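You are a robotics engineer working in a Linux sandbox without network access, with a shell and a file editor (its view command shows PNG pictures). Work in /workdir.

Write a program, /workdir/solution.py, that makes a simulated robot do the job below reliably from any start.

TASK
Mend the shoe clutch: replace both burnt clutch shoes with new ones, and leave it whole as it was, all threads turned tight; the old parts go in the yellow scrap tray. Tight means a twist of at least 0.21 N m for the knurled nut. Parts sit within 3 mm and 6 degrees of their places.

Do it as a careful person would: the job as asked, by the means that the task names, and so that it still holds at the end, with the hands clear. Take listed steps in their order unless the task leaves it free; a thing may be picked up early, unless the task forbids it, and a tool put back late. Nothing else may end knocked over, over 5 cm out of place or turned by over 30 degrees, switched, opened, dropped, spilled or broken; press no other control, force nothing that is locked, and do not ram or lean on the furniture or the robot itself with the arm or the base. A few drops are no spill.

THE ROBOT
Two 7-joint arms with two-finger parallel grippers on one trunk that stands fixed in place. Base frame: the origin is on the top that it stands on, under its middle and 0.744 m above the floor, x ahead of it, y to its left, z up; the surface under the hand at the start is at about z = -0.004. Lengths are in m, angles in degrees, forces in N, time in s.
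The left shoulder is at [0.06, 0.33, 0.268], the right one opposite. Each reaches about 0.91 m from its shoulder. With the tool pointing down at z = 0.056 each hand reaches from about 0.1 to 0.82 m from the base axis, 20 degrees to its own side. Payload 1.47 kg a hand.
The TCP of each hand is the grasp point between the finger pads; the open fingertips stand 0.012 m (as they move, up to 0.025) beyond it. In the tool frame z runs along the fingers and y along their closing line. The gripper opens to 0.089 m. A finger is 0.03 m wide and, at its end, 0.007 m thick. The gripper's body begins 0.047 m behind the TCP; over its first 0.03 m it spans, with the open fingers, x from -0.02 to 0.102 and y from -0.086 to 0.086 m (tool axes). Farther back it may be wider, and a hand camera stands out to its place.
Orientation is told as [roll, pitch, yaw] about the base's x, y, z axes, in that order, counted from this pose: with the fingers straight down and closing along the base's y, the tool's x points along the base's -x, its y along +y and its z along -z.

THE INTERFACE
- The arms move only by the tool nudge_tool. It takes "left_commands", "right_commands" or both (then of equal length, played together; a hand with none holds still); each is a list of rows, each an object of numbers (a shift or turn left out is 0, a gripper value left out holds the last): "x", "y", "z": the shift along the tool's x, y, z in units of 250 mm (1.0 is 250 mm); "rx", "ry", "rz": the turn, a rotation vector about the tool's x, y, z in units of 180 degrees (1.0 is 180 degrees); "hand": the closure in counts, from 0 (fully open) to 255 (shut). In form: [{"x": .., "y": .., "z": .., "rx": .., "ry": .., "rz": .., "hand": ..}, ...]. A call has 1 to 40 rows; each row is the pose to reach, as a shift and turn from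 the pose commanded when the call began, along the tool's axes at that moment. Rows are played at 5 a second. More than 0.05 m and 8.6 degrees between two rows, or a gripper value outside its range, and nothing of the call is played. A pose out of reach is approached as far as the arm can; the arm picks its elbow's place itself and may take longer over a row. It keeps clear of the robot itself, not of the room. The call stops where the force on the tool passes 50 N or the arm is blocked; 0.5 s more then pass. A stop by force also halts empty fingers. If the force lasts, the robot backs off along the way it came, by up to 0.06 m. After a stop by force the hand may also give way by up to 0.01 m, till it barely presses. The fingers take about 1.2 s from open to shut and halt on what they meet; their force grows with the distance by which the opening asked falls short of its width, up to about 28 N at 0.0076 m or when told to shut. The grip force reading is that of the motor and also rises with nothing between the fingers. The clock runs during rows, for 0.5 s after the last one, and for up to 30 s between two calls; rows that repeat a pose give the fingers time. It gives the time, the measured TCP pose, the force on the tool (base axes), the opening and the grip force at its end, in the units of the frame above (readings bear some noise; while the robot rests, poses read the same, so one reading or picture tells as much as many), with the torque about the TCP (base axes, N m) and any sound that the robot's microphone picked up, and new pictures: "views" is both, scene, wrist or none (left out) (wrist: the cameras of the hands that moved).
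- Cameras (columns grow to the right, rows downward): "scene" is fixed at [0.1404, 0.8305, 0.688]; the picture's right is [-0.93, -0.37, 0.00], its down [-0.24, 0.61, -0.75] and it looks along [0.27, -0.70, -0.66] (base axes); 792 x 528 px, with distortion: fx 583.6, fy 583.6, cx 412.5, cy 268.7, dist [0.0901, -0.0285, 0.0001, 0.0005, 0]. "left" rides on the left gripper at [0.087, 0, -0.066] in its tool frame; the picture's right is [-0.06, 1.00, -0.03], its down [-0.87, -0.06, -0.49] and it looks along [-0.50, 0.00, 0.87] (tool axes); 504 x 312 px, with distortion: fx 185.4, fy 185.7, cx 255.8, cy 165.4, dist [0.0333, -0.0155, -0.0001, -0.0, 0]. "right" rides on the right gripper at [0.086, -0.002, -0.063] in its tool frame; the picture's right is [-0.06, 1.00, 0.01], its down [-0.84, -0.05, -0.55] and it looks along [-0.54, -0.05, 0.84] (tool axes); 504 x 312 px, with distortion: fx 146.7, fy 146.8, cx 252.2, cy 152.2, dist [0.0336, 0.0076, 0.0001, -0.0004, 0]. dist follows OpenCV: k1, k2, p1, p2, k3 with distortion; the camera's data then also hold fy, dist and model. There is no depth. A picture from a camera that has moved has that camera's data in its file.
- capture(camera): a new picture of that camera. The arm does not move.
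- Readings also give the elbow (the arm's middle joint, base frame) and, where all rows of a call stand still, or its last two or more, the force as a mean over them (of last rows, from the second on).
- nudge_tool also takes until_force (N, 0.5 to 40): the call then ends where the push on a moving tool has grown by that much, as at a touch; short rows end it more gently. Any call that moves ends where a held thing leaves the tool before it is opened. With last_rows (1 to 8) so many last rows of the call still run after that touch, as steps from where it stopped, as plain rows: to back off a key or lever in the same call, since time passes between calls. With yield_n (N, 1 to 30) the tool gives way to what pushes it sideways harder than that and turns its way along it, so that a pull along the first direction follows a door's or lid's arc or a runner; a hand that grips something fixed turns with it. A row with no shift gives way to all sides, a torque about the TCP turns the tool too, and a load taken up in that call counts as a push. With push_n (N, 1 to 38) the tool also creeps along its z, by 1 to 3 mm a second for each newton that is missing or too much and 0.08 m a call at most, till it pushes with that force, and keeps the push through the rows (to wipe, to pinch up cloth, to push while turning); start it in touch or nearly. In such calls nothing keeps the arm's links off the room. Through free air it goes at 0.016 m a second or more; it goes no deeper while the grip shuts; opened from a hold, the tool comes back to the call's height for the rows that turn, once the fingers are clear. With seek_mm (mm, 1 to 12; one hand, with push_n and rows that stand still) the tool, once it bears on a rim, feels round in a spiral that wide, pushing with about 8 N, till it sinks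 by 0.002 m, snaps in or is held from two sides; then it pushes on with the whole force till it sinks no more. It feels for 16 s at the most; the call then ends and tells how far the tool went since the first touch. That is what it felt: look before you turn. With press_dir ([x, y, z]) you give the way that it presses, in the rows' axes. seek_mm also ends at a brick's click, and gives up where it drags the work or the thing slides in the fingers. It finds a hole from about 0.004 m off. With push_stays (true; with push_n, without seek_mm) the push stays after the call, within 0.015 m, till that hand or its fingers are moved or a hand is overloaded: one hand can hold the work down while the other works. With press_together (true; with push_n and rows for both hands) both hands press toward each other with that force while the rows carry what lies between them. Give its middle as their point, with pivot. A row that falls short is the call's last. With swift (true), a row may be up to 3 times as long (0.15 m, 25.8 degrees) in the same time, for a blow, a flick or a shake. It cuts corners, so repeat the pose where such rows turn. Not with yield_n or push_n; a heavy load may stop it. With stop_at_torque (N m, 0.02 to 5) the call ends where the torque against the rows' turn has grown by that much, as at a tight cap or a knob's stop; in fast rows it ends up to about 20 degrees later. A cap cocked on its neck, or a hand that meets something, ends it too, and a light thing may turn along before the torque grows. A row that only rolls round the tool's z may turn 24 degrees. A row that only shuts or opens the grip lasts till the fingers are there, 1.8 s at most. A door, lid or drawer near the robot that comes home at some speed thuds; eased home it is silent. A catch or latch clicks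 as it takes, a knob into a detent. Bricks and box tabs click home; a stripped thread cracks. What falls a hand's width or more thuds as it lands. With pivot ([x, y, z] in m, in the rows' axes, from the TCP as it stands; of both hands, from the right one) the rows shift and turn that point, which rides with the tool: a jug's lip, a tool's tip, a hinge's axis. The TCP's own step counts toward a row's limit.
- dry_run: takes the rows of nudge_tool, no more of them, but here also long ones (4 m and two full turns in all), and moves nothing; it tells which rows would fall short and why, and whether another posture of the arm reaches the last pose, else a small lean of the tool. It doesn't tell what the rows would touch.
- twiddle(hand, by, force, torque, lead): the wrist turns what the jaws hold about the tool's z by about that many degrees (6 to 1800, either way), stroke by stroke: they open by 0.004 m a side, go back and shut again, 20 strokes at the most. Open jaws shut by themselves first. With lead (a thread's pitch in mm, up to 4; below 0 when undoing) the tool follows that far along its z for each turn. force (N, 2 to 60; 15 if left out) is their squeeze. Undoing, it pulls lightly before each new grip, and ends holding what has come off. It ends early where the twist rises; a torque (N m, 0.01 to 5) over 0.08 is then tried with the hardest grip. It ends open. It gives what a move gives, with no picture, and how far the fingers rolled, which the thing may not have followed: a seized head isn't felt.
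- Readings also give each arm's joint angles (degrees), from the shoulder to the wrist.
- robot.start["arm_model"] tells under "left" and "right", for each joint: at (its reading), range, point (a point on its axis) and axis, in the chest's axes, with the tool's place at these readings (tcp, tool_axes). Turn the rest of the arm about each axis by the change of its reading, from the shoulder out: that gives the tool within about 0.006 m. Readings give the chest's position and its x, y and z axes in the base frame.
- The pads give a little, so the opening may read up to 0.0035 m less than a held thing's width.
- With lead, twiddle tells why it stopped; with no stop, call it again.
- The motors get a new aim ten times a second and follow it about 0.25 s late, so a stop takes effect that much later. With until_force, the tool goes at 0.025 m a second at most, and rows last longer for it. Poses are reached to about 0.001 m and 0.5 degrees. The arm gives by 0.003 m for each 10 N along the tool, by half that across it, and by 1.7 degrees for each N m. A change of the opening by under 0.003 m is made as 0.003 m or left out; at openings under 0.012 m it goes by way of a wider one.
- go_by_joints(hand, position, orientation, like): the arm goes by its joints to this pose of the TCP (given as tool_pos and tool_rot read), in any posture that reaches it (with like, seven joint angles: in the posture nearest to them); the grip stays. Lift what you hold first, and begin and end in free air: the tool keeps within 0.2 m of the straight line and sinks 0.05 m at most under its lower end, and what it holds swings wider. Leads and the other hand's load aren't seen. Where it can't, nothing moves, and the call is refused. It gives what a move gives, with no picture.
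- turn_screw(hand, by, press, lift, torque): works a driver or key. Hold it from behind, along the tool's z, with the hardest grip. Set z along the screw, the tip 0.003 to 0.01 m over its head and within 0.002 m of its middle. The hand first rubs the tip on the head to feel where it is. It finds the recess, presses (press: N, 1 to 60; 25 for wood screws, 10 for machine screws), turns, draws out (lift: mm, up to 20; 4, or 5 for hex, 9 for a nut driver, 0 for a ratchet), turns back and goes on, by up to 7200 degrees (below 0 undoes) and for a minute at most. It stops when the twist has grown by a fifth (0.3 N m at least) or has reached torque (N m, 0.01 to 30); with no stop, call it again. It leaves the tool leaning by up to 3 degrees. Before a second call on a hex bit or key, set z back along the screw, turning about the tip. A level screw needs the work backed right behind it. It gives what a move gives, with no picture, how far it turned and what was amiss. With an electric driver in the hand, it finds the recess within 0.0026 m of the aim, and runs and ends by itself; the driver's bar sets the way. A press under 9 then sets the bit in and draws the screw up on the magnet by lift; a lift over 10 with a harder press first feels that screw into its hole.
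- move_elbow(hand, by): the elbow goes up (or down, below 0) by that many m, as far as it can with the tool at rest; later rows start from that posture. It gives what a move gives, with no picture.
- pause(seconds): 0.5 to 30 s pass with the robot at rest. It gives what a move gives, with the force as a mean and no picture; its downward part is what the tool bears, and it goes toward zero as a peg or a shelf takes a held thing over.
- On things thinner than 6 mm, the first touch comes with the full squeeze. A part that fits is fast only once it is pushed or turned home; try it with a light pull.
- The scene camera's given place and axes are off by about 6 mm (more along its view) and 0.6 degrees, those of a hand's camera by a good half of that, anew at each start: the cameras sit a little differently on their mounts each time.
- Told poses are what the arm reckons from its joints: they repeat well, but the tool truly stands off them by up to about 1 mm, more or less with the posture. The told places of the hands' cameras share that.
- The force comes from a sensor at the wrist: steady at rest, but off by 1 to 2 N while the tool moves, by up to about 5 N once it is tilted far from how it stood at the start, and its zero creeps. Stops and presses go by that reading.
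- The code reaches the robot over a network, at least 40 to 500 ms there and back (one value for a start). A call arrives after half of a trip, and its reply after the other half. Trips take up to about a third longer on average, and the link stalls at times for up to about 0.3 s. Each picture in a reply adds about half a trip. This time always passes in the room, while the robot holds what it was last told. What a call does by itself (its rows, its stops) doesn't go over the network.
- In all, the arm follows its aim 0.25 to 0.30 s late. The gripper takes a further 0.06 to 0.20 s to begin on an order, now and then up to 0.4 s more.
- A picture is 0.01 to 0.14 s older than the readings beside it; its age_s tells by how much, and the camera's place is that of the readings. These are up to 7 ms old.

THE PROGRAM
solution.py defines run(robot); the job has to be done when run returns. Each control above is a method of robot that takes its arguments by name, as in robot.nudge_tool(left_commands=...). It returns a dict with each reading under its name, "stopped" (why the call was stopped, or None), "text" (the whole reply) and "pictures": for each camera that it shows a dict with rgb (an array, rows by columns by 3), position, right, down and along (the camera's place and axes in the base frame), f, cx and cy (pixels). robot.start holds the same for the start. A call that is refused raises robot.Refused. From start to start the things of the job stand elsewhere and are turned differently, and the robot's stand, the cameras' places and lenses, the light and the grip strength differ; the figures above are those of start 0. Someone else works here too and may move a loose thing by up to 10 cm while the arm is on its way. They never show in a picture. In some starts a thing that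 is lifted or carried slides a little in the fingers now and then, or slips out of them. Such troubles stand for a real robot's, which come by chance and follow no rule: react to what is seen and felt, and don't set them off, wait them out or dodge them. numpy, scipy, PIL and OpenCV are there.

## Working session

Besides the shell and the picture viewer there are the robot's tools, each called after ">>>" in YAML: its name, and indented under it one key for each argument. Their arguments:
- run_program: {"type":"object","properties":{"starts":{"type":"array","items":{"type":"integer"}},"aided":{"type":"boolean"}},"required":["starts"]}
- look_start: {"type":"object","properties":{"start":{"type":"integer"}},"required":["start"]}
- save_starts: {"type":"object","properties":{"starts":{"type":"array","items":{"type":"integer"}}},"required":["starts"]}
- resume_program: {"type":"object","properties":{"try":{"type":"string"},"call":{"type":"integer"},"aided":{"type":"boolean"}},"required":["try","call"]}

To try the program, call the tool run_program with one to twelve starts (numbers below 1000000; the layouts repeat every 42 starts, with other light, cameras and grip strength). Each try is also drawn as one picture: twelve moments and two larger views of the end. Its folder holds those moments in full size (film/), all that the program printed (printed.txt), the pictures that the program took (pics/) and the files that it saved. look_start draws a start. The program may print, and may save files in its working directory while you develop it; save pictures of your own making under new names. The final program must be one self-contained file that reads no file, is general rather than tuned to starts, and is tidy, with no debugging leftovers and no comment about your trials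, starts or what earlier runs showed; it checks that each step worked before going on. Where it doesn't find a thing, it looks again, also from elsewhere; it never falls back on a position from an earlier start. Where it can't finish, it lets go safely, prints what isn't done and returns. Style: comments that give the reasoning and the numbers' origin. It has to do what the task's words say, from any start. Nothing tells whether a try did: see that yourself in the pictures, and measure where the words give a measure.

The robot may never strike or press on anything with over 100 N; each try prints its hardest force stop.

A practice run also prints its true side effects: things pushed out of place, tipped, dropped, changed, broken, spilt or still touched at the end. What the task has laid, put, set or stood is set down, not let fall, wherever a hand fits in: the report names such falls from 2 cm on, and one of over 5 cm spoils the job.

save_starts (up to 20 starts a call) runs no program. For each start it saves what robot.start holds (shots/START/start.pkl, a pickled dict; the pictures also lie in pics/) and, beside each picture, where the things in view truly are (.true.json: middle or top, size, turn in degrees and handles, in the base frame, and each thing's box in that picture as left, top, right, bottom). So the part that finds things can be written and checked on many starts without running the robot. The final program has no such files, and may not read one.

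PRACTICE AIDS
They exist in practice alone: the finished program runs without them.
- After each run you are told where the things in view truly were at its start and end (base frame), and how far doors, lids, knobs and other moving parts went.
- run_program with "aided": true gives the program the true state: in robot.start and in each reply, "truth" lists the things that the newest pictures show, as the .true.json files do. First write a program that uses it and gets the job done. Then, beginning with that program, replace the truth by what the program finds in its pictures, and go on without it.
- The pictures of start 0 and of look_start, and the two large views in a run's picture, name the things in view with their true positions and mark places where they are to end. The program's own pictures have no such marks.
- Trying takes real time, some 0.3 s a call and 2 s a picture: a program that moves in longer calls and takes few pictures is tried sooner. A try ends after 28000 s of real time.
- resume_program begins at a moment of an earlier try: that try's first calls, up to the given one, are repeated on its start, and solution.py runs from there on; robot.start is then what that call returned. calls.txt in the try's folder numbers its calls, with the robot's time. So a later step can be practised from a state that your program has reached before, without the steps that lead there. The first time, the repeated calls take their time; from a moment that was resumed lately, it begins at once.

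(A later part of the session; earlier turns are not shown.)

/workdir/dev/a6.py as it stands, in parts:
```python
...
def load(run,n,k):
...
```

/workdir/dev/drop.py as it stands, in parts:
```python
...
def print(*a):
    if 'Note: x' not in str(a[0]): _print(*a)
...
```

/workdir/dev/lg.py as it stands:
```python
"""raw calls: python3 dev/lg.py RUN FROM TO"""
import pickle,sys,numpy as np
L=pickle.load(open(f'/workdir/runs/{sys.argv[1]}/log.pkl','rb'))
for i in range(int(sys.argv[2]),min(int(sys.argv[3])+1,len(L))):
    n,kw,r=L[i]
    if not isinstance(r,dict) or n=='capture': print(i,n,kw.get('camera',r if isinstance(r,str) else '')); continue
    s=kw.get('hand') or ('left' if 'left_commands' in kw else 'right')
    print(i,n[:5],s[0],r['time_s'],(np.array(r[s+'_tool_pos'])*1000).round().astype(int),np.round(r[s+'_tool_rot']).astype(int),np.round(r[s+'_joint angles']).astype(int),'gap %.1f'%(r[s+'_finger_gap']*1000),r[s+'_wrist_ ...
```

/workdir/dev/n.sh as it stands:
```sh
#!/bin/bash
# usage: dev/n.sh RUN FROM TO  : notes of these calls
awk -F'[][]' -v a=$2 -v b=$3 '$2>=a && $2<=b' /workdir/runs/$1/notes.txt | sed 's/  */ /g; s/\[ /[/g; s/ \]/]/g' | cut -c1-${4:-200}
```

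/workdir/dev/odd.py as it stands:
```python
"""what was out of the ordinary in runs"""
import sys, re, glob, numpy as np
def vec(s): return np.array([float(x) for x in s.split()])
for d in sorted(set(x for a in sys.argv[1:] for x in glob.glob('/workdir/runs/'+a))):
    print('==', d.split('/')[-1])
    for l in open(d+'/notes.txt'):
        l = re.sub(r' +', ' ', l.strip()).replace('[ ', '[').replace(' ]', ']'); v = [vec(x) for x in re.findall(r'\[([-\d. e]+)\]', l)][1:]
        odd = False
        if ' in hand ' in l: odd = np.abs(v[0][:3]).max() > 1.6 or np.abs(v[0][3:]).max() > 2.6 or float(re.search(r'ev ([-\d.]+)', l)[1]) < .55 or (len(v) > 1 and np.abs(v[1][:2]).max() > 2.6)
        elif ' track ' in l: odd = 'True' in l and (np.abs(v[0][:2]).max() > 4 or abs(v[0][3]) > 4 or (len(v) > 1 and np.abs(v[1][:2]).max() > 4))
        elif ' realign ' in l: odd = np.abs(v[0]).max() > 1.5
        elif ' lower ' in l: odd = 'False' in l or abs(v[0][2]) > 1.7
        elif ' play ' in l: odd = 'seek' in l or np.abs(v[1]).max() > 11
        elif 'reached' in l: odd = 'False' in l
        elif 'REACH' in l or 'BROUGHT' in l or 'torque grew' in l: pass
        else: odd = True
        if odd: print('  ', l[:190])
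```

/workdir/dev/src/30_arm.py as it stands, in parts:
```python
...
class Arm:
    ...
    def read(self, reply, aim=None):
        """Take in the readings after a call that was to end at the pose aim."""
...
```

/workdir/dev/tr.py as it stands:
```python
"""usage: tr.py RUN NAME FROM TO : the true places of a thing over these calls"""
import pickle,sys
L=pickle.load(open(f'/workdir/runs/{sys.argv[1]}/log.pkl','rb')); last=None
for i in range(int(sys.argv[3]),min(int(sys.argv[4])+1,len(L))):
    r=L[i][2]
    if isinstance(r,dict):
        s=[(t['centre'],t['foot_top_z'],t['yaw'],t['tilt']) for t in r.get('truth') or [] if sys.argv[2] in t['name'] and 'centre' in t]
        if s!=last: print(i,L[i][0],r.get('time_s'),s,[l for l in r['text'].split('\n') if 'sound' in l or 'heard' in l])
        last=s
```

>>> run_program:
  starts: [4,8,11,19,26,30,33,40,41,37,27,31]
  aided: true

```text
start 4: the program ran to its end; ended at 1040 s after 407 calls; force stops 0; side effects: none; picture: runs/029_start4/film.png
truly, at the start (base frame, m): side plate middle [0.201, 0.256, 0.059], turned -78.0 degrees; clutch drum middle [0.201, 0.257, 0.058], turned -78.0 degrees; relined clutch shoe middle [0.099, 0.084, 0.008], turned 93.0 degrees; relined clutch shoe middle [0.335, 0.254, 0.008], turned 13.0 degrees; relined clutch shoe middle [0.167, 0.249, 0.042], turned -168.0 degrees; knurled nut middle [0.201, 0.257, 0.088], turned -78.0 degrees; burnt clutch shoe middle [0.212, 0.289, 0.042], turned 72.0 degrees; yellow scrap tray top [0.131, 0.536, 0.002], turned -73.0 degrees; wheel hood middle [0.351, -0.155, 0.07], turned -122.0 degrees; leaflet middle [0.499, 0.317, 0.131], turned -70.0 degrees; peg holder middle [0.373, -0.234, 0.015], turned -122.0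 degrees; tool rest middle [0.344, -0.281, 0.038], turned -122.0 degrees; yellow scrap tray middle [0.131, 0.536, 0.012], turned -73.0 degrees
truly, at the end (base frame, m): side plate middle [0.201, 0.257, 0.059], turned -78.0 degrees; clutch drum middle [0.201, 0.256, 0.058], turned -78.0 degrees; relined clutch shoe middle [0.212, 0.29, 0.042], turned 73.0 degrees; relined clutch shoe middle [0.167, 0.249, 0.042], turned -168.0 degrees; knurled nut middle [0.201, 0.257, 0.088], turned -24.0 degrees; burnt clutch shoe middle [0.103, 0.526, 0.012], turned 18.0 degrees; burnt clutch shoe middle [0.151, 0.542, 0.012], turned 16.0 degrees; yellow scrap tray top [0.131, 0.536, 0.002], turned -73.0 degrees; leaflet middle [0.499, 0.317, 0.131], turned -70.0 degrees; yellow scrap tray middle [0.131, 0.536, 0.012], turned -73.0 degrees
The nut took 0.34 N m.
The clutch is mended.

start 8: the program ran to its end; ended at 825 s after 352 calls; force stops 0; side effects: none; picture: runs/029_start8/film.png
truly, at the start (base frame, m): side plate middle [0.257, 0.199, 0.057], turned -135.0 degrees; clutch drum middle [0.258, 0.199, 0.055], turned -135.0 degrees; relined clutch shoe middle [0.193, 0.113, 0.006], turned -80.0 degrees; relined clutch shoe middle [0.167, 0.235, 0.006], turned -30.0 degrees; relined clutch shoe middle [0.233, 0.224, 0.04], turned 135.0 degrees; knurled nut middle [0.258, 0.199, 0.086], turned -135.0 degrees; yellow scrap tray top [0.441, 0.405, 0.0], turned -144.0 degrees; leaflet middle [0.333, -0.018, 0.129], turned -144.0 degrees; yellow scrap tray middle [0.441, 0.405, 0.01], turned -144.0 degrees
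truly, at the end (base frame, m): side plate middle [0.257, 0.2, 0.057], turned -136.0 degrees; clutch drum middle [0.258, 0.199, 0.055], turned -137.0 degrees; relined clutch shoe middle [0.249, 0.166, 0.04], turned -105.0 degrees; relined clutch shoe middle [0.233, 0.224, 0.04], turned 135.0 degrees; knurled nut middle [0.258, 0.199, 0.086], turned -62.0 degrees; burnt clutch shoe middle [0.454, 0.391, 0.01], turned -54.0 degrees; burnt clutch shoe middle [0.426, 0.428, 0.01], turned -54.0 degrees; yellow scrap tray top [0.441, 0.405, 0.0], turned -144.0 degrees; leaflet middle [0.333, -0.018, 0.129], turned -144.0 degrees; yellow scrap tray middle [0.441, 0.405, 0.01], turned -144.0 degrees
The nut took 0.35 N m.
The clutch is mended.

start 11: the program ran to its end; ended at 920 s after 383 calls; force stops 0; side effects: none; picture: runs/029_start11/film.png
truly, at the start (base frame, m): side plate middle [0.298, 0.149, 0.057], turned -100.0 degrees; clutch drum middle [0.299, 0.149, 0.056], turned -100.0 degrees; relined clutch shoe middle [0.227, -0.042, 0.006], turned 21.0 degrees; relined clutch shoe middle [0.149, -0.156, 0.006], turned 120.0 degrees; knurled nut middle [0.299, 0.149, 0.086], turned -100.0 degrees; yellow scrap tray top [0.354, 0.435, 0.0], turned -81.0 degrees; yellow scrap tray middle [0.354, 0.435, 0.01], turned -81.0 degrees; leaflet middle [0.525, 0.148, 0.129], turned -111.0 degrees; wheel hood middle [0.257, -0.239, 0.068], turned -103.0 degrees
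truly, at the end (base frame, m): side plate middle [0.298, 0.149, 0.057], turned -100.0 degrees; clutch drum middle [0.299, 0.149, 0.056], turned -100.0 degrees; relined clutch shoe middle [0.321, 0.176, 0.04], turned 50.0 degrees; relined clutch shoe middle [0.311, 0.116, 0.04], turned -70.0 degrees; knurled nut middle [0.299, 0.149, 0.086], turned -11.0 degrees; burnt clutch shoe middle [0.33, 0.433, 0.01], turned 9.0 degrees; burnt clutch shoe middle [0.38, 0.439, 0.01], turned -171.0 degrees; yellow scrap tray top [0.354, 0.435, 0.0], turned -81.0 degrees; leaflet middle [0.525, 0.148, 0.129], turned -111.0 degrees; yellow scrap tray middle [0.354, 0.435, 0.01], turned -81.0 degrees; wheel hood middle [0.257, -0.239, 0.068], turned -103.0 degrees
Note: the drum slipped out of the fingers; looking for it.
The nut took 0.36 N m.
The clutch is mended.

start 19: the program ran to its end; ended at 779 s after 372 calls; force stops 0; side effects: none; picture: runs/029_start19/film.png
truly, at the start (base frame, m): side plate middle [0.293, 0.172, 0.059], turned -102.0 degrees; clutch drum middle [0.294, 0.172, 0.058], turned -102.0 degrees; relined clutch shoe middle [0.105, 0.131, 0.009], turned 31.0 degrees; relined clutch shoe middle [0.32, 0.0, 0.009], turned -165.0 degrees; knurled nut middle [0.294, 0.172, 0.088], turned -102.0 degrees; burnt clutch shoe middle [0.316, 0.197, 0.043], turned 48.0 degrees; yellow scrap tray top [0.343, 0.454, 0.003], turned -93.0 degrees; yellow scrap tray middle [0.343, 0.454, 0.013], turned -93.0 degrees; leaflet middle [0.59, 0.221, 0.132], turned -115.0 degrees; wheel hood middle [0.199, -0.254, 0.071], turned -91.0 degrees
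truly, at the end (base frame, m): side plate middle [0.293, 0.172, 0.059], turned -102.0 degrees; clutch drum middle [0.293, 0.172, 0.058], turned -102.0 degrees; relined clutch shoe middle [0.317, 0.198, 0.043], turned 48.0 degrees; relined clutch shoe middle [0.304, 0.139, 0.043], turned -72.0 degrees; relined clutch shoe middle [0.259, 0.179, 0.043], turned 168.0 degrees; knurled nut middle [0.294, 0.172, 0.088], turned 42.0 degrees; burnt clutch shoe middle [0.317, 0.456, 0.013], turned -2.0 degrees; burnt clutch shoe middle [0.367, 0.453, 0.013], turned -2.0 degrees; yellow scrap tray top [0.343, 0.454, 0.003], turned -93.0 degrees; yellow scrap tray middle [0.343, 0.454, 0.013], turned -93.0 degrees; leaflet middle [0.59, 0.221, 0.132], turned -115.0 degrees
The nut took 0.33 N m.
The clutch is mended.

start 26: the program ran to its end; ended at 783 s after 358 calls; force stops 0; side effects: none; picture: runs/029_start26/film.png
truly, at the start (base frame, m): side plate middle [0.233, 0.153, 0.058], turned -81.0 degrees; clutch drum middle [0.233, 0.154, 0.057], turned -81.0 degrees; relined clutch shoe middle [0.336, 0.056, 0.007], turned 12.0 degrees; relined clutch shoe middle [0.136, 0.079, 0.007], turned 92.0 degrees; knurled nut middle [0.233, 0.154, 0.087], turned -81.0 degrees; burnt clutch shoe middle [0.245, 0.185, 0.041], turned 69.0 degrees; yellow scrap tray top [0.196, 0.429, 0.001], turned -62.0 degrees; leaflet middle [0.489, 0.097, 0.13], turned -71.0 degrees; wheel hood middle [0.299, -0.242, 0.069], turned -58.0 degrees; yellow scrap tray middle [0.196, 0.429, 0.011], turned -62.0 degrees; tool rest middle [0.41, -0.302, 0.037], turned -58.0 degrees; peg holder middle [0.38, -0.256, 0.014], turned -58.0 degrees
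truly, at the end (base frame, m): side plate middle [0.233, 0.154, 0.058], turned -81.0 degrees; clutch drum middle [0.233, 0.154, 0.057], turned -81.0 degrees; relined clutch shoe middle [0.199, 0.148, 0.041], turned -171.0 degrees; knurled nut middle [0.233, 0.154, 0.087], turned 25.0 degrees; burnt clutch shoe middle [0.172, 0.418, 0.011], turned 28.0 degrees; burnt clutch shoe middle [0.216, 0.442, 0.011], turned 28.0 degrees; yellow scrap tray top [0.196, 0.429, 0.001], turned -62.0 degrees; leaflet middle [0.489, 0.097, 0.13], turned -71.0 degrees; yellow scrap tray middle [0.196, 0.429, 0.011], turned -62.0 degrees; tool rest middle [0.41, -0.302, 0.037], turned -58.0 degrees; wheel hood middle [0.299, -0.242, 0.069], turned -58.0 degrees; peg holder middle [0.38, -0.256, 0.014], turned -58.0 degrees
The nut took 0.38 N m.
The clutch is mended.

start 30: the program ran to its end; ended at 926 s after 370 calls; force stops 0; side effects: none; picture: runs/029_start30/film.png
truly, at the start (base frame, m): side plate middle [0.249, 0.145, 0.052], turned -136.0 degrees; clutch drum middle [0.249, 0.145, 0.051], turned -136.0 degrees; relined clutch shoe middle [0.156, 0.07, 0.002], turned 153.0 degrees; relined clutch shoe middle [-0.094, 0.068, 0.002], turned 29.0 degrees; knurled nut middle [0.249, 0.145, 0.081], turned -136.0 degrees; burnt clutch shoe middle [0.282, 0.153, 0.036], turned 14.0 degrees; yellow scrap tray top [0.472, 0.357, -0.004], turned -142.0 degrees; leaflet middle [0.449, -0.045, 0.124], turned -130.0 degrees; yellow scrap tray middle [0.472, 0.357, 0.006], turned -142.0 degrees
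truly, at the end (base frame, m): side plate middle [0.249, 0.146, 0.052], turned -136.0 degrees; clutch drum middle [0.249, 0.146, 0.051], turned -136.0 degrees; relined clutch shoe middle [0.284, 0.154, 0.036], turned 15.0 degrees; relined clutch shoe middle [0.24, 0.111, 0.036], turned -105.0 degrees; relined clutch shoe middle [0.225, 0.17, 0.036], turned 134.0 degrees; knurled nut middle [0.249, 0.145, 0.081], turned -87.0 degrees; burnt clutch shoe middle [0.486, 0.343, 0.006], turned -52.0 degrees; burnt clutch shoe middle [0.458, 0.376, 0.006], turned -53.0 degrees; yellow scrap tray top [0.473, 0.357, -0.004], turned -142.0 degrees; leaflet middle [0.449, -0.045, 0.124], turned -130.0 degrees; yellow scrap tray middle [0.473, 0.357, 0.006], turned -142.0 degrees
The nut took 0.37 N m.
The clutch is mended.

start 33: the program ran to its end; ended at 992 s after 428 calls; force stops 0; side effects: none; picture: runs/029_start33/film.png
truly, at the start (base frame, m): side plate middle [0.195, 0.275, 0.052], turned -80.0 degrees; clutch drum middle [0.195, 0.275, 0.051], turned -80.0 degrees; relined clutch shoe middle [0.207, 0.039, 0.001], turned 3.0 degrees; relined clutch shoe middle [0.237, 0.16, 0.001], turned -84.0 degrees; knurled nut middle [0.195, 0.275, 0.081], turned -80.0 degrees; yellow scrap tray top [0.118, 0.58, -0.005], turned -70.0 degrees; leaflet middle [0.46, 0.336, 0.124], turned -100.0 degrees; wheel hood middle [0.277, -0.226, 0.063], turned -32.0 degrees; tool rest middle [0.403, -0.232, 0.031], turned -32.0 degrees; peg holder middle [0.357, -0.203, 0.008], turned -32.0 degrees; yellow scrap tray middle [0.118, 0.58, 0.005], turned -70.0 degrees
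truly, at the end (base frame, m): side plate middle [0.195, 0.275, 0.052], turned -79.0 degrees; clutch drum middle [0.195, 0.276, 0.051], turned -80.0 degrees; relined clutch shoe middle [0.207, 0.308, 0.035], turned 71.0 degrees; relined clutch shoe middle [0.161, 0.269, 0.035], turned -170.0 degrees; knurled nut middle [0.195, 0.275, 0.081], turned -1.0 degrees; burnt clutch shoe middle [0.137, 0.588, 0.005], turned 20.0 degrees; burnt clutch shoe middle [0.093, 0.571, 0.005], turned 20.0 degrees; yellow scrap tray top [0.118, 0.58, -0.005], turned -70.0 degrees; leaflet middle [0.46, 0.336, 0.124], turned -100.0 degrees; yellow scrap tray middle [0.118, 0.58, 0.005], turned -70.0 degrees
The nut took 0.29 N m.
The clutch is mended.

start 40: the program ran to its end; ended at 886 s after 383 calls; force stops 0; side effects: none; picture: runs/029_start40/film.png
truly, at the start (base frame, m): side plate middle [0.256, 0.185, 0.051], turned -84.0 degrees; clutch drum middle [0.257, 0.185, 0.049], turned -84.0 degrees; relined clutch shoe middle [0.245, -0.013, 0.0], turned -128.0 degrees; relined clutch shoe middle [0.315, 0.07, 0.0], turned 19.0 degrees; knurled nut middle [0.257, 0.185, 0.08], turned -84.0 degrees; burnt clutch shoe middle [0.276, 0.158, 0.034], turned -54.0 degrees; burnt clutch shoe middle [0.27, 0.216, 0.034], turned 66.0 degrees; yellow scrap tray top [0.242, 0.483, -0.006], turned -93.0 degrees; leaflet middle [0.545, 0.14, 0.123], turned -91.0 degrees; yellow scrap tray middle [0.242, 0.483, 0.004], turned -93.0 degrees; wheel hood middle [0.29, -0.178, 0.062], turned -85.0 degrees; tool rest middle [0.362, -0.282, 0.03], turned -85.0 degrees; peg holder middle [0.357, -0.227, 0.007], turned -85.0 degrees
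truly, at the end (base frame, m): side plate middle [0.256, 0.186, 0.051], turned -84.0 degrees; clutch drum middle [0.257, 0.186, 0.049], turned -84.0 degrees; relined clutch shoe middle [0.271, 0.217, 0.034], turned 66.0 degrees; relined clutch shoe middle [0.222, 0.182, 0.034], turned -174.0 degrees; knurled nut middle [0.257, 0.185, 0.08], turned 18.0 degrees; burnt clutch shoe middle [0.266, 0.483, 0.004], turned -3.0 degrees; burnt clutch shoe middle [0.215, 0.485, 0.004], turned -3.0 degrees; yellow scrap tray top [0.242, 0.483, -0.006], turned -93.0 degrees; leaflet middle [0.545, 0.14, 0.123], turned -91.0 degrees; wheel hood middle [0.29, -0.178, 0.062], turned -85.0 degrees; yellow scrap tray middle [0.242, 0.483, 0.004], turned -93.0 degrees; tool rest middle [0.362, -0.282, 0.03], turned -85.0 degrees; peg holder middle [0.357, -0.227, 0.007], turned -85.0 degrees
The nut took 0.33 N m.
The clutch is mended.

start 41: the program ran to its end; ended at 871 s after 399 calls; force stops 0; side effects: none; picture: runs/029_start41/film.png
truly, at the start (base frame, m): side plate middle [0.255, 0.193, 0.059], turned -85.0 degrees; clutch drum middle [0.256, 0.193, 0.058], turned -85.0 degrees; relined clutch shoe middle [0.313, -0.027, 0.009], turned 65.0 degrees; relined clutch shoe middle [0.172, -0.048, 0.009], turned -27.0 degrees; relined clutch shoe middle [0.221, 0.19, 0.043], turned -175.0 degrees; knurled nut middle [0.256, 0.193, 0.088], turned -85.0 degrees; burnt clutch shoe middle [0.275, 0.166, 0.043], turned -55.0 degrees; burnt clutch shoe middle [0.27, 0.224, 0.043], turned 65.0 degrees; yellow scrap tray top [0.201, 0.475, 0.003], turned -72.0 degrees; leaflet middle [0.478, 0.322, 0.131], turned -69.0 degrees; yellow scrap tray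 middle [0.201, 0.475, 0.013], turned -72.0 degrees; wheel hood middle [0.341, -0.205, 0.071], turned -121.0 degrees
truly, at the end (base frame, m): side plate middle [0.255, 0.193, 0.059], turned -84.0 degrees; clutch drum middle [0.255, 0.193, 0.058], turned -84.0 degrees; relined clutch shoe middle [0.27, 0.225, 0.043], turned 66.0 degrees; relined clutch shoe middle [0.221, 0.19, 0.043], turned -175.0 degrees; knurled nut middle [0.256, 0.193, 0.088], turned 21.0 degrees; burnt clutch shoe middle [0.177, 0.469, 0.013], turned 18.0 degrees; burnt clutch shoe middle [0.223, 0.482, 0.013], turned 18.0 degrees; yellow scrap tray top [0.201, 0.475, 0.003], turned -72.0 degrees; leaflet middle [0.478, 0.322, 0.131], turned -69.0 degrees; yellow scrap tray middle [0.201, 0.475, 0.013], turned -72.0 degrees; tool rest middle [0.337, -0.331, 0.038], turned -121.0 degrees; wheel hood middle [0.341, -0.205, 0.071], turned -121.0 degrees; peg holder middle [0.365, -0.283, 0.016], turned -121.0 degrees
The nut took 0.33 N m.
The clutch is mended.

start 37: the program ran to its end; ended at 839 s after 393 calls; force stops 0; side effects: none; picture: runs/029_start37/film.png
truly, at the start (base frame, m): side plate middle [0.225, 0.285, 0.059], turned -79.0 degrees; clutch drum middle [0.226, 0.286, 0.057], turned -79.0 degrees; relined clutch shoe middle [0.253, 0.104, 0.008], turned 11.0 degrees; relined clutch shoe middle [0.131, 0.007, 0.008], turned 178.0 degrees; knurled nut middle [0.226, 0.286, 0.088], turned -79.0 degrees; burnt clutch shoe middle [0.237, 0.318, 0.042], turned 71.0 degrees; leaflet middle [0.496, 0.256, 0.131], turned -77.0 degrees; wheel hood middle [0.295, -0.162, 0.07], turned -75.0 degrees; yellow scrap tray middle [0.184, 0.572,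 0.012], turned -90.0 degrees; peg holder middle [0.368, -0.199, 0.015], turned -75.0 degrees; tool rest middle [0.383, -0.252, 0.038], turned -75.0 degrees
truly, at the end (base frame, m): side plate middle [0.225, 0.286, 0.059], turned -79.0 degrees; clutch drum middle [0.226, 0.286, 0.057], turned -80.0 degrees; relined clutch shoe middle [0.237, 0.319, 0.042], turned 72.0 degrees; relined clutch shoe middle [0.248, 0.26, 0.042], turned -49.0 degrees; relined clutch shoe middle [0.191, 0.279, 0.042], turned -169.0 degrees; knurled nut middle [0.226, 0.286, 0.088], turned 5.0 degrees; burnt clutch shoe middle [0.157, 0.574, 0.012], turned 1.0 degrees; burnt clutch shoe middle [0.204, 0.572, 0.012], turned 1.0 degrees; yellow scrap tray top [0.184, 0.572, 0.002], turned -90.0 degrees; leaflet middle [0.496, 0.256, 0.131], turned -77.0 degrees; yellow scrap tray middle [0.184, 0.572, 0.012], turned -90.0 degrees; tool rest middle [0.383, -0.252, 0.038], turned -75.0 degrees; wheel hood middle [0.295, -0.162, 0.07], turned -75.0 degrees; peg holder middle [0.368, -0.199, 0.015], turned -75.0 degrees
The nut took 0.39 N m.
The clutch is mended.

start 27: the program ran to its end; ended at 980 s after 422 calls; force stops 0; side effects: none; picture: runs/029_start27/film.png
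truly, at the start (base frame, m): side plate middle [0.216, 0.298, 0.06], turned -82.0 degrees; clutch drum middle [0.216, 0.299, 0.058], turned -82.0 degrees; relined clutch shoe middle [0.148, 0.09, 0.009], turned -46.0 degrees; relined clutch shoe middle [0.319, 0.164, 0.009], turned -31.0 degrees; knurled nut middle [0.216, 0.299, 0.089], turned -82.0 degrees; burnt clutch shoe middle [0.237, 0.272, 0.043], turned -52.0 degrees; burnt clutch shoe middle [0.229, 0.33, 0.043], turned 68.0 degrees; leaflet middle [0.503, 0.361, 0.132], turned -68.0 degrees; wheel hood middle [0.291, -0.103, 0.071], turned -133.0 degrees; yellow scrap tray middle [0.139, 0.584, 0.013], turned -68.0 degrees; tool rest middle [0.26, -0.226, 0.039], turned -133.0 degrees; peg holder middle [0.297, -0.185, 0.016], turned -133.0 degrees
truly, at the end (base frame, m): side plate middle [0.216, 0.299, 0.06], turned -82.0 degrees; clutch drum middle [0.217, 0.299, 0.058], turned -81.0 degrees; relined clutch shoe middle [0.23, 0.331, 0.043], turned 69.0 degrees; relined clutch shoe middle [0.182, 0.294, 0.043], turned -172.0 degrees; knurled nut middle [0.216, 0.299, 0.089], turned -27.0 degrees; burnt clutch shoe middle [0.117, 0.576, 0.013], turned 22.0 degrees; burnt clutch shoe middle [0.161, 0.593, 0.013], turned 22.0 degrees; yellow scrap tray top [0.139, 0.584, 0.003], turned -68.0 degrees; leaflet middle [0.503, 0.361, 0.132], turned -68.0 degrees; yellow scrap tray middle [0.139, 0.584, 0.013], turned -68.0 degrees; wheel hood middle [0.291, -0.103, 0.071], turned -133.0 degrees
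Note: the drum slipped out of the fingers; looking for it.
The nut took 0.33 N m.
The clutch is mended.

start 31: the program ran to its end; ended at 983 s after 436 calls; force stops 0; side effects: none; picture: runs/029_start31/film.png
truly, at the start (base frame, m): side plate middle [0.216, 0.252, 0.055], turned -78.0 degrees; clutch drum middle [0.216, 0.253, 0.054], turned -78.0 degrees; relined clutch shoe middle [0.287, 0.06, 0.005], turned 32.0 degrees; relined clutch shoe middle [0.187, 0.002, 0.005], turned -174.0 degrees; knurled nut middle [0.216, 0.253, 0.084], turned -78.0 degrees; burnt clutch shoe middle [0.239, 0.228, 0.039], turned -48.0 degrees; wheel hood middle [0.351, -0.193, 0.066], turned -77.0 degrees; leaflet middle [0.433, 0.293, 0.127], turned -67.0 degrees; yellow scrap tray middle [0.15, 0.531, 0.009], turned -70.0 degrees; peg holder middle [0.423, -0.233, 0.012], turned -77.0 degrees
truly, at the end (base frame, m): side plate middle [0.216, 0.253, 0.055], turned -78.0 degrees; clutch drum middle [0.216, 0.253, 0.054], turned -78.0 degrees; relined clutch shoe middle [0.24, 0.227, 0.039], turned -47.0 degrees; relined clutch shoe middle [0.227, 0.286, 0.039], turned 71.0 degrees; relined clutch shoe middle [0.182, 0.245, 0.039], turned -168.0 degrees; knurled nut middle [0.216, 0.253, 0.084], turned 5.0 degrees; burnt clutch shoe middle [0.17, 0.538, 0.009], turned 20.0 degrees; burnt clutch shoe middle [0.127, 0.522, 0.009], turned 20.0 degrees; yellow scrap tray top [0.15, 0.531, -0.001], turned -70.0 degrees; leaflet middle [0.433, 0.293, 0.127], turned -67.0 degrees; yellow scrap tray middle [0.15, 0.531, 0.009], turned -70.0 degrees
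Note: the side plate slipped out of the fingers; looking for it.
The nut took 0.32 N m.
The clutch is mended.
```

```bash
cd /workdir; cp -r dev/src dev/src_029; python3 dev/odd.py '029_*' | cut -c1-165 | grep -v "cpu"
```

```text
== 029_start11
   [117] t=290.1 nudge_tool stopped in row 10 (left hand): the held thing left the tool; the commanded pose is now the measured one
   [139] t=343.8 in hand drum [0.59 0.16 4.83 0.03 0.83 0.09] ev 0.87 gap 30.80 | true-est [0.09 0.06 -1.48] yaw 0.1 tilt 1
   [212] t=497.8 in hand burnt shoe [-1.11 0.44 1.01 -0.03 7.08 -0.39] ev 0.73 gap 77.30 | true-est [2.7 0.14 0.51] yaw 0.6 tilt 5
   [227] t=526.0 track tray True [3.33 -7.82 -0. -0.47] ev 0.64 | true-est [-4.02 -4.46 0.77] yaw 0.5 tilt 0
   [227] t=526.0 track burnt shoe True [-4.69 -1.23 0. -1.68] ev 0.54 | true-est [-1.92 -1.54 0.77] yaw 1.7 tilt 0
   [227] t=526.0 reached False new shoe right cost 47.03 [299.89 -5.55 -4.51]
   [271] t=645.8 in hand side plate [0.41 -0.02 1.95 -0.02 -0.01 -1.62] ev 0.79 gap 33.90 | true-est [-0.44 -1.02 -0.09] yaw -0.0 tilt 0
   [303] t=716.2 in hand nut [-0.2 -0.09 -0.22 0.09 0.52 -0.11] ev 0.53 gap 30.10 | true-est [-0.38 -0.6 -1.21] yaw 0.4 tilt 2
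   [376] t=905.2 track tray True [-3.87 4.95 0. 0.35] ev 0.99 | true-est [0.31 0.09 0.77] yaw 0.2 tilt 0
== 029_start19
   [102] t=225.3 in hand nut [0. 0. 0. 0. 0. 0.] ev 0.33 gap 30.10 | true-est [-0.56 -0.07 0.12] yaw -0.0 tilt 0
== 029_start26
   [159] t=345.1 lower burnt shoe True [0.38 0.45 -2.49 0.05 0.07 -0.18] | true-est [-1.04 -0.04 2.35] yaw -0.3 tilt 0
== 029_start27
   [116] t=274.5 reached False drum right cost 55.58 [216.48 298.79 34.23]
   [127] t=309.2 go_by_joints stopped (right hand): the held thing left the tool; the commanded pose is now the measured one
   [408] t=950.8 track tray True [1.38 -4.32 0. -0.1] ev 0.98 | true-est [-0.8 -0.32 0.58] yaw -0.4 tilt 0
== 029_start30
== 029_start31
   [103] t=239.9 nudge_tool right hand out of reach, approached as far as the arm can: row 5 (row 5: the arm would meet the other arm; short by 0.003 m and 0.0 degre
   [183] t=433.2 in hand burnt shoe [1.03 0.1 1.91 -0.21 -5.83 0.55] ev 0.78 gap 77.30 | true-est [-1.04 -0.72 -0.66] yaw -0.7 tilt 8
   [224] t=514.0 nudge_tool the right tool went since the first touch: [-0.0006, -0.0009, -0.024] | stopped in row 3 (right hand): it sank and bears again, or is hel
   [224] t=514.0 play right 3 [0. 0. 0. 0. 0. 0.] None {'push_n': 8, 'seek_mm': 3} -> z 48.00 gap 77.30 F [0.7 -1.1 -2.] T -0.00 j7 121.10 STOP
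   [248] t=572.5 nudge_tool the right tool went since the first touch: [0.0001, -0.0002, -0.0194] | stopped in row 3 (right hand): it sank and bears again, or is hel
   [248] t=572.5 play right 3 [0. 0. 0. 0. 0. 0.] None {'push_n': 8, 'seek_mm': 3} -> z 45.40 gap 77.30 F [1.2 0.2 -1.5] T 0.04 j7 2.90 STOP
   [249] t=573.4 lower new shoe True [-0.34 -0.39 -3.24 -0.07 1.23 -1.09] | true-est [-0.26 -0.62 2.72] yaw -0.4 tilt 2
   [263] t=602.0 nudge_tool stopped in row 13 (right hand): the held thing left the tool; the commanded pose is now the measured one
   [322] t=734.9 in hand nut [-0.21 -0. -0.66 -0.07 2.06 0.05] ev 0.50 gap 29.20 | true-est [-0.62 -0.22 -0.15] yaw -0.3 tilt 0
   [324] t=736.2 in hand nut [0. 0.14 0.26 -0.11 0.21 0.11] ev 0.51 gap 29.20 | true-est [-0.3 -0.43 -1.38] yaw -0.3 tilt 2
== 029_start33
   [106] t=258.6 nudge_tool right hand out of reach, approached as far as the arm can: row 3 (row 3: the arm would meet the other arm; short by 0.006 m and 0.0 degre
   [109] t=263.2 in hand nut [0.17 0.31 1.81 -0.28 2.87 0.24] ev 0.50 gap 29.20 | true-est [1. -0.83 -1.93] yaw 0.3 tilt 0
   [111] t=265.0 in hand nut [-0.59 -0.05 0.33 0.06 -0.42 -0.07] ev 0.52 gap 29.20 | true-est [0.46 -0.77 -2.06] yaw 0.1 tilt 3
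   [113] t=270.9 lower nut True [-0.25 -0.81 2.81 -0.1 0.16 -0.07] | true-est [0.45 -1.47 -2.16] yaw 0.1 tilt 2
   [130] t=310.1 lower drum True [-0.27 0.12 2.44 -0.19 0.2 0.12] | true-est [-0.59 0.51 -1.73] yaw -0.1 tilt 0
   [279] t=641.7 NOT brought
   [317] t=726.6 in hand nut [-0.72 0.25 -0.85 -0.26 0.88 0.09] ev 0.51 gap 29.60 | true-est [0.2 -0.3 0.46] yaw 0.4 tilt 0
== 029_start37
   [298] t=633.6 in hand nut [-0.24 -0.23 -0.25 0.16 1.37 -0.07] ev 0.54 gap 29.90 | true-est [0.12 -0.23 0.36] yaw -0.4 tilt 0
== 029_start4
   [103] t=274.2 nudge_tool right hand out of reach, approached as far as the arm can: row 2 (row 2: the arm would meet the other arm; short by 0.006 m and 0.0 degre
   [104] t=274.2 REFUSED go_by_joints it found no way there; nothing moved
   [183] t=461.3 track tray True [-0.57 1.5 0. 0.47] ev 0.93 | true-est [4.13 2.36 0.36] yaw -0.2 tilt 0
== 029_start40
   [207] t=493.7 lower new shoe True [-0.52 -0.28 2.63 0.06 0.22 0.08] | true-est [0.7 -0.97 -0.37] yaw 0.6 tilt 0
== 029_start41
   [176] t=394.3 in hand burnt shoe [-0.15 0.16 0.16 -0.17 -4.21 -0.69] ev 0.83 gap 77.10 | true-est [0.23 -0.44 1.08] yaw -0.7 tilt 10
   [178] t=395.9 in hand burnt shoe [-0.22 0.11 -0.38 -0.11 4.22 -0.06] ev 0.85 gap 77.10 | true-est [-0.95 -1.04 -0.22] yaw -0.3 tilt 6
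   [186] t=407.4 lower burnt shoe True [0.54 0.32 -2.24 -0.12 -0.3 0.07] | true-est [-0.69 0.2 2.89] yaw -0.2 tilt 1
   [200] t=435.1 in hand new shoe [2.34 -0.05 7.53 0.08 9.08 -0.11] ev 0.46 gap 77.10 | true-est [-2.48 3.19 -2.02] yaw -2.1 tilt 0
   [202] t=436.9 in hand new shoe [-0.44 0.16 3.99 -0.08 -10. 1.27] ev 0.75 gap 77.10 | true-est [-0.6 1.24 -0.63] yaw -0.5 tilt 9
   [243] t=525.7 reached False side plate right cost 46.38 [-17.12 196.32 -2.15]
   [389] t=854.6 track tray True [-0.06 2.18 0. 0.17] ev 0.94 | true-est [4.32 0.49 1.12] yaw -0.3 tilt 0
== 029_start8
   [96] t=234.4 track tray True [-2.78 0.69 0. 0.39] ev 0.57 | true-est [-0.14 -4.17 0.44] yaw 0.2 tilt 0
   [98] t=240.7 lower nut True [-0.53 -0.25 1.75 -0.3 -0.1 0.02] | true-est [0.61 -0.18 -2.02] yaw -0.0 tilt 0
   [261] t=609.4 in hand nut [-0.01 0.12 -0.15 -0.16 2. 0.1] ev 0.47 gap 30.00 | true-est [1.11 -0.27 -1.05] yaw 0.3 tilt 0
   [263] t=611.1 in hand nut [-0.21 0.03 -0.66 -0.02 -0.01 0.03] ev 0.49 gap 30.00 | true-est [0.73 -1.04 -1.9] yaw 0.2 tilt 2
```

```bash
cd /workdir; cat > dev/a17.py <<'E'
import pickle,glob,re,numpy as np,sys
for d in sorted(glob.glob('runs/029_*')):
    L=pickle.load(open(d+'/log.pkl','rb')); N=open(d+'/notes.txt').read()
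    def nut(i):
        for j in range(i,-1,-1):
            r=L[j][2]
            for t in (isinstance(r,dict) and r.get('truth') or []):
                if t['name']=='knurled nut' and 'centre' in t: return t
    low=[int(x) for x in re.findall(r'\[(\d+)\] t=\S+ lower nut',N)]; inh=[int(x) for x in re.findall(r'\[(\d+)\] t=\S+ in hand nut',N)]
    off=max(i for i in range(inh[0]) if L[i][0]=='nudge_tool')
    y=[nut(i)['yaw'] for i in (30,off,low[-1]+1,len(L)-1)]
    print(d[-7:],y,'off-start',(y[1]-y[0])%360,'put-start',(y[2]-y[0])%360,'end-put',(y[3]-y[2])%360,'end-start',(y[3]-y[0])%360,nut(30)['foot_top_z'],nut(len(L)-1)['foot_top_z'])
print(nut(len(L)-1)); print([t for t in L[-1][2]['truth'] if 'centre' not in t])
E
python3 dev/a17.py
```

```text
start11 [-100.0, 20.0, -4.0, -11.0] off-start 120.0 put-start 96.0 end-put 353.0 end-start 89.0 [0.079, 0.092] [0.079, 0.092]
start19 [-102.0, 14.0, 48.0, 42.0] off-start 116.0 put-start 150.0 end-put 354.0 end-start 144.0 [0.082, 0.095] [0.082, 0.095]
start26 [-81.0, 24.0, 30.0, 25.0] off-start 105.0 put-start 111.0 end-put 355.0 end-start 106.0 [0.08, 0.093] [0.08, 0.093]
start27 [-82.0, 34.0, -21.0, -27.0] off-start 116.0 put-start 61.0 end-put 354.0 end-start 55.0 [0.082, 0.095] [0.082, 0.095]
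start30 [-136.0, -25.0, -80.0, -87.0] off-start 111.0 put-start 56.0 end-put 353.0 end-start 49.0 [0.075, 0.088] [0.075, 0.088]
start31 [-78.0, 37.0, 12.0, 5.0] off-start 115.0 put-start 90.0 end-put 353.0 end-start 83.0 [0.078, 0.091] [0.078, 0.091]
start33 [-80.0, 33.0, 7.0, -1.0] off-start 113.0 put-start 87.0 end-put 352.0 end-start 79.0 [0.074, 0.087] [0.074, 0.087]
start37 [-79.0, 36.0, 11.0, 5.0] off-start 115.0 put-start 90.0 end-put 354.0 end-start 84.0 [0.081, 0.094] [0.081, 0.094]
_start4 [-78.0, 38.0, -16.0, -24.0] off-start 116.0 put-start 62.0 end-put 352.0 end-start 54.0 [0.081, 0.094] [0.081, 0.094]
start40 [-84.0, 21.0, 26.0, 18.0] off-start 105.0 put-start 110.0 end-put 352.0 end-start 102.0 [0.073, 0.086] [0.073, 0.086]
start41 [-85.0, 22.0, 28.0, 21.0] off-start 107.0 put-start 113.0 end-put 353.0 end-start 106.0 [0.082, 0.095] [0.082, 0.095]
_start8 [-135.0, -31.0, -56.0, -62.0] off-start 104.0 put-start 79.0 end-put 354.0 end-start 73.0 [0.079, 0.092] [0.079, 0.092]
{'name': 'knurled nut', 'centre': [0.258, 0.199, 0.086], 'size': [0.03, 0.029, 0.013], 'yaw': -62.0, 'tilt': 0, 'foot_top_z': [0.079, 0.092]}
[{'name': 'yellow scrap tray', 'top': [0.441, 0.405, 0.0], 'size': [0.14, 0.11], 'yaw': -144.0}]
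```

```bash
cd /workdir; python3 dev/lg.py 029_start27 124 128; python3 dev/tr.py 029_start27 drum 124 135 | cut -c1-120; dev/n.sh 029_start33 272 300 150 | grep -v "play\|track"; python3 dev/lg.py 029_start33 276 281;  dev/n.sh 029_start31 216 226 190;
```

```text
124 nudge r 292.6 [217 299  94] [   0    0 -172] [74 43  2 78 -2 60 69] gap 42.0 [-0.2, 0.1, 0.2] [-0.01, -0.05, 0.03] 0.0
125 nudge r 294.3 [217 299  94] [   0    0 -172] [74 43  2 78 -2 60 69] gap 32.0 [-0.5, 0.0, 0.5] [0.01, -0.1, 0.02] 26.2
126 nudge r 298.3 [216 299 170] [   0    0 -172] [74 39  3 72 -2 70 69] gap 32.0 [-0.2, 0.0, -4.3] [-0.02, -0.03, 0.01] 26.6
127 go_by r 309.2 [508 -77 126] [  7   2 133] [ 39  20  -9 108   0  59  78] gap 22.0 [-0.4, -0.1, 0.3] [0.04, -0.05, 0.02] 0.1
128 nudge r 311.0 [508 -76 126] [  7   2 133] [ 39  20  -9 108   0  59  78] gap 44.0 [-0.5, 0.1, 0.3] [0.0, -0.08, 0.04] 0.0
124 nudge_tool 292.6 [([0.216, 0.299, 0.058], [0.035, 0.082], -82.0, 0)] []
126 nudge_tool 298.3 [([0.216, 0.299, 0.135], [0.111, 0.158], -82.0, 0)] []
127 go_by_joints 309.2 [([0.502, -0.093, 0.023], [-0.001, 0.046], -139.0, 0)] []
[278] t=638.3 reached True drum right cost 4.74 [69.74 172.02 -9.71]
[279] t=641.7 NOT brought
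[281] t=644.2 in hand drum [-0.09 -0.18 -0.56 -0.3 -0.35 -0.33] ev 0.79 gap 30.90 | true-est [0.83 0.1 0.54] yaw -0.6 tilt 0
[282] t=646.1 BROUGHT [71.23 171.17 -8.91] 60.00 tilt 0.00
[283] t=650.9 lower drum True [-0.22 -0.01 -0.73 -0.02 0.11 -0.07] | true-est [0.86 -0.02 0.64] yaw 0.1 tilt 0
[286] t=656.2 REACH drum right cost 9.31 [71.4 171.09 -8.91]
[295] t=676.3 reached True drum right cost 9.31 [71.54 170.77 -8.91]
[300] t=685.6 in hand drum [0.47 0.41 1.17 -0.22 -0.97 -0.4] ev 0.62 gap 30.90 | true-est [0.73 0.78 1.16] yaw -0.3 tilt 0
[300] t=685.6 realign right [-0.07 0.06 0.03] 0.02 -> [194.34 275.28 -8.88]
276 nudge r 632.2 [ 70 171 113] [  0   0 135] [ 84  14   5 119  -2  46 135] gap 46.2 [0.3, 0.3, 0.1] [-0.06, 0.05, 0.0] 0.1
277 nudge r 636.2 [ 70 172  50] [  0   0 135] [ 84  22   5 121  -3  38 136] gap 46.2 [0.0, 0.3, 0.5] [-0.07, 0.0, 0.0] 0.1
278 nudge r 638.3 [ 70 172  50] [  0   0 135] [ 84  22   5 121  -3  38 136] gap 30.9 [0.0, 0.2, 0.4] [0.1, -0.14, -0.01] 25.7
279 nudge r 641.7 [ 70 172 113] [  0   0 135] [ 84  14   6 119  -2  46 135] gap 30.9 [0.2, 0.2, -4.2] [-0.04, 0.03, -0.01] 25.0
280 go_by r 644.2 [ 71 171 113] [  0   0 135] [ 84  14   6 119  -2  46 135] gap 30.9 [0.0, 0.3, -4.2] [-0.06, 0.0, -0.02] 25.7
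281 capture right
[216] t=497.5 play right 13 [0.97 -0.1 -62.71 0. -0.1 0.07] None {'until_force': 12} -> z 76.80 gap 77.30 F [0.5 -1.1 -2.2] T -0.01 j7 28.60 
[219] t=502.1 in hand new shoe [-0.7 -0. -0.81 0.26 -1.62 -0.04] ev 0.83 gap 77.30 | true-est [-0.35 -0.02 -0.73] yaw -0.4 tilt 2
[219] t=502.1 realign right [0.59 0.56 0.33] 0.09 -> [216.74 253.54 -5.44]
[220] t=503.6 play right 2 [0.7 -0.87 0.79 -0.26 1.62 -0.05] None {} -> z 126.00 gap 77.30 F [0.5 -1.1 -2.1] T -0.01 j7 120.80 
[220] t=503.6 BROUGHT [240.36 227.71 28.56] -47.55 tilt 0.00
[221] t=507.7 play right 33 [-2.32 -0.37 81.87 0. 0. 0.] None {'until_force': 5} -> z 72.30 gap 77.30 F [0.2 -1.3 -2.4] T -0.01 j7 121.10 STOP
[222] t=508.8 play right 2 [-0.09 -0.02 3. 0. -0. -0.] None {} -> z 72.30 gap 77.30 F [-1.7 -2.1 2.5] T 0.01 j7 120.80 
[223] t=510.2 play right 17 [-0.75 -0.18 25.15 0. -0. -0.] None {'until_force': 5} -> z 72.20 gap 77.30 F [-0.1 -1.1 -2.1] T -0.01 j7 120.90 STOP
[224] t=514.0 nudge_tool the right tool went since the first touch: [-0.0006, -0.0009, -0.024] | stopped in row 3 (right hand): it sank and bears again, or is held from two sides; the comman
[224] t=514.0 play right 3 [0. 0. 0. 0. 0. 0.] None {'push_n': 8, 'seek_mm': 3} -> z 48.00 gap 77.30 F [0.7 -1.1 -2.] T -0.00 j7 121.10 STOP
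[225] t=515.2 play right 3 [-0.1 0.01 3.86 0. 0. -0.] None {'until_force': 5} -> z 48.10 gap 77.30 F [0.7 -1. -2.] T -0.00 j7 121.00 STOP
[225] t=515.2 lower new shoe True [-0.44 -0.49 -0.04 0.46 0.12 0.41] | true-est [0.34 -0.63 0.47] yaw 0.1 tilt 0
[226] t=516.9 play right 3 [0. 0. 0. 0. 0. 0.] 86 {} -> z 48.10 gap 86.70 F [0.7 -1. -0.2] T -0.00 j7 121.00 
```

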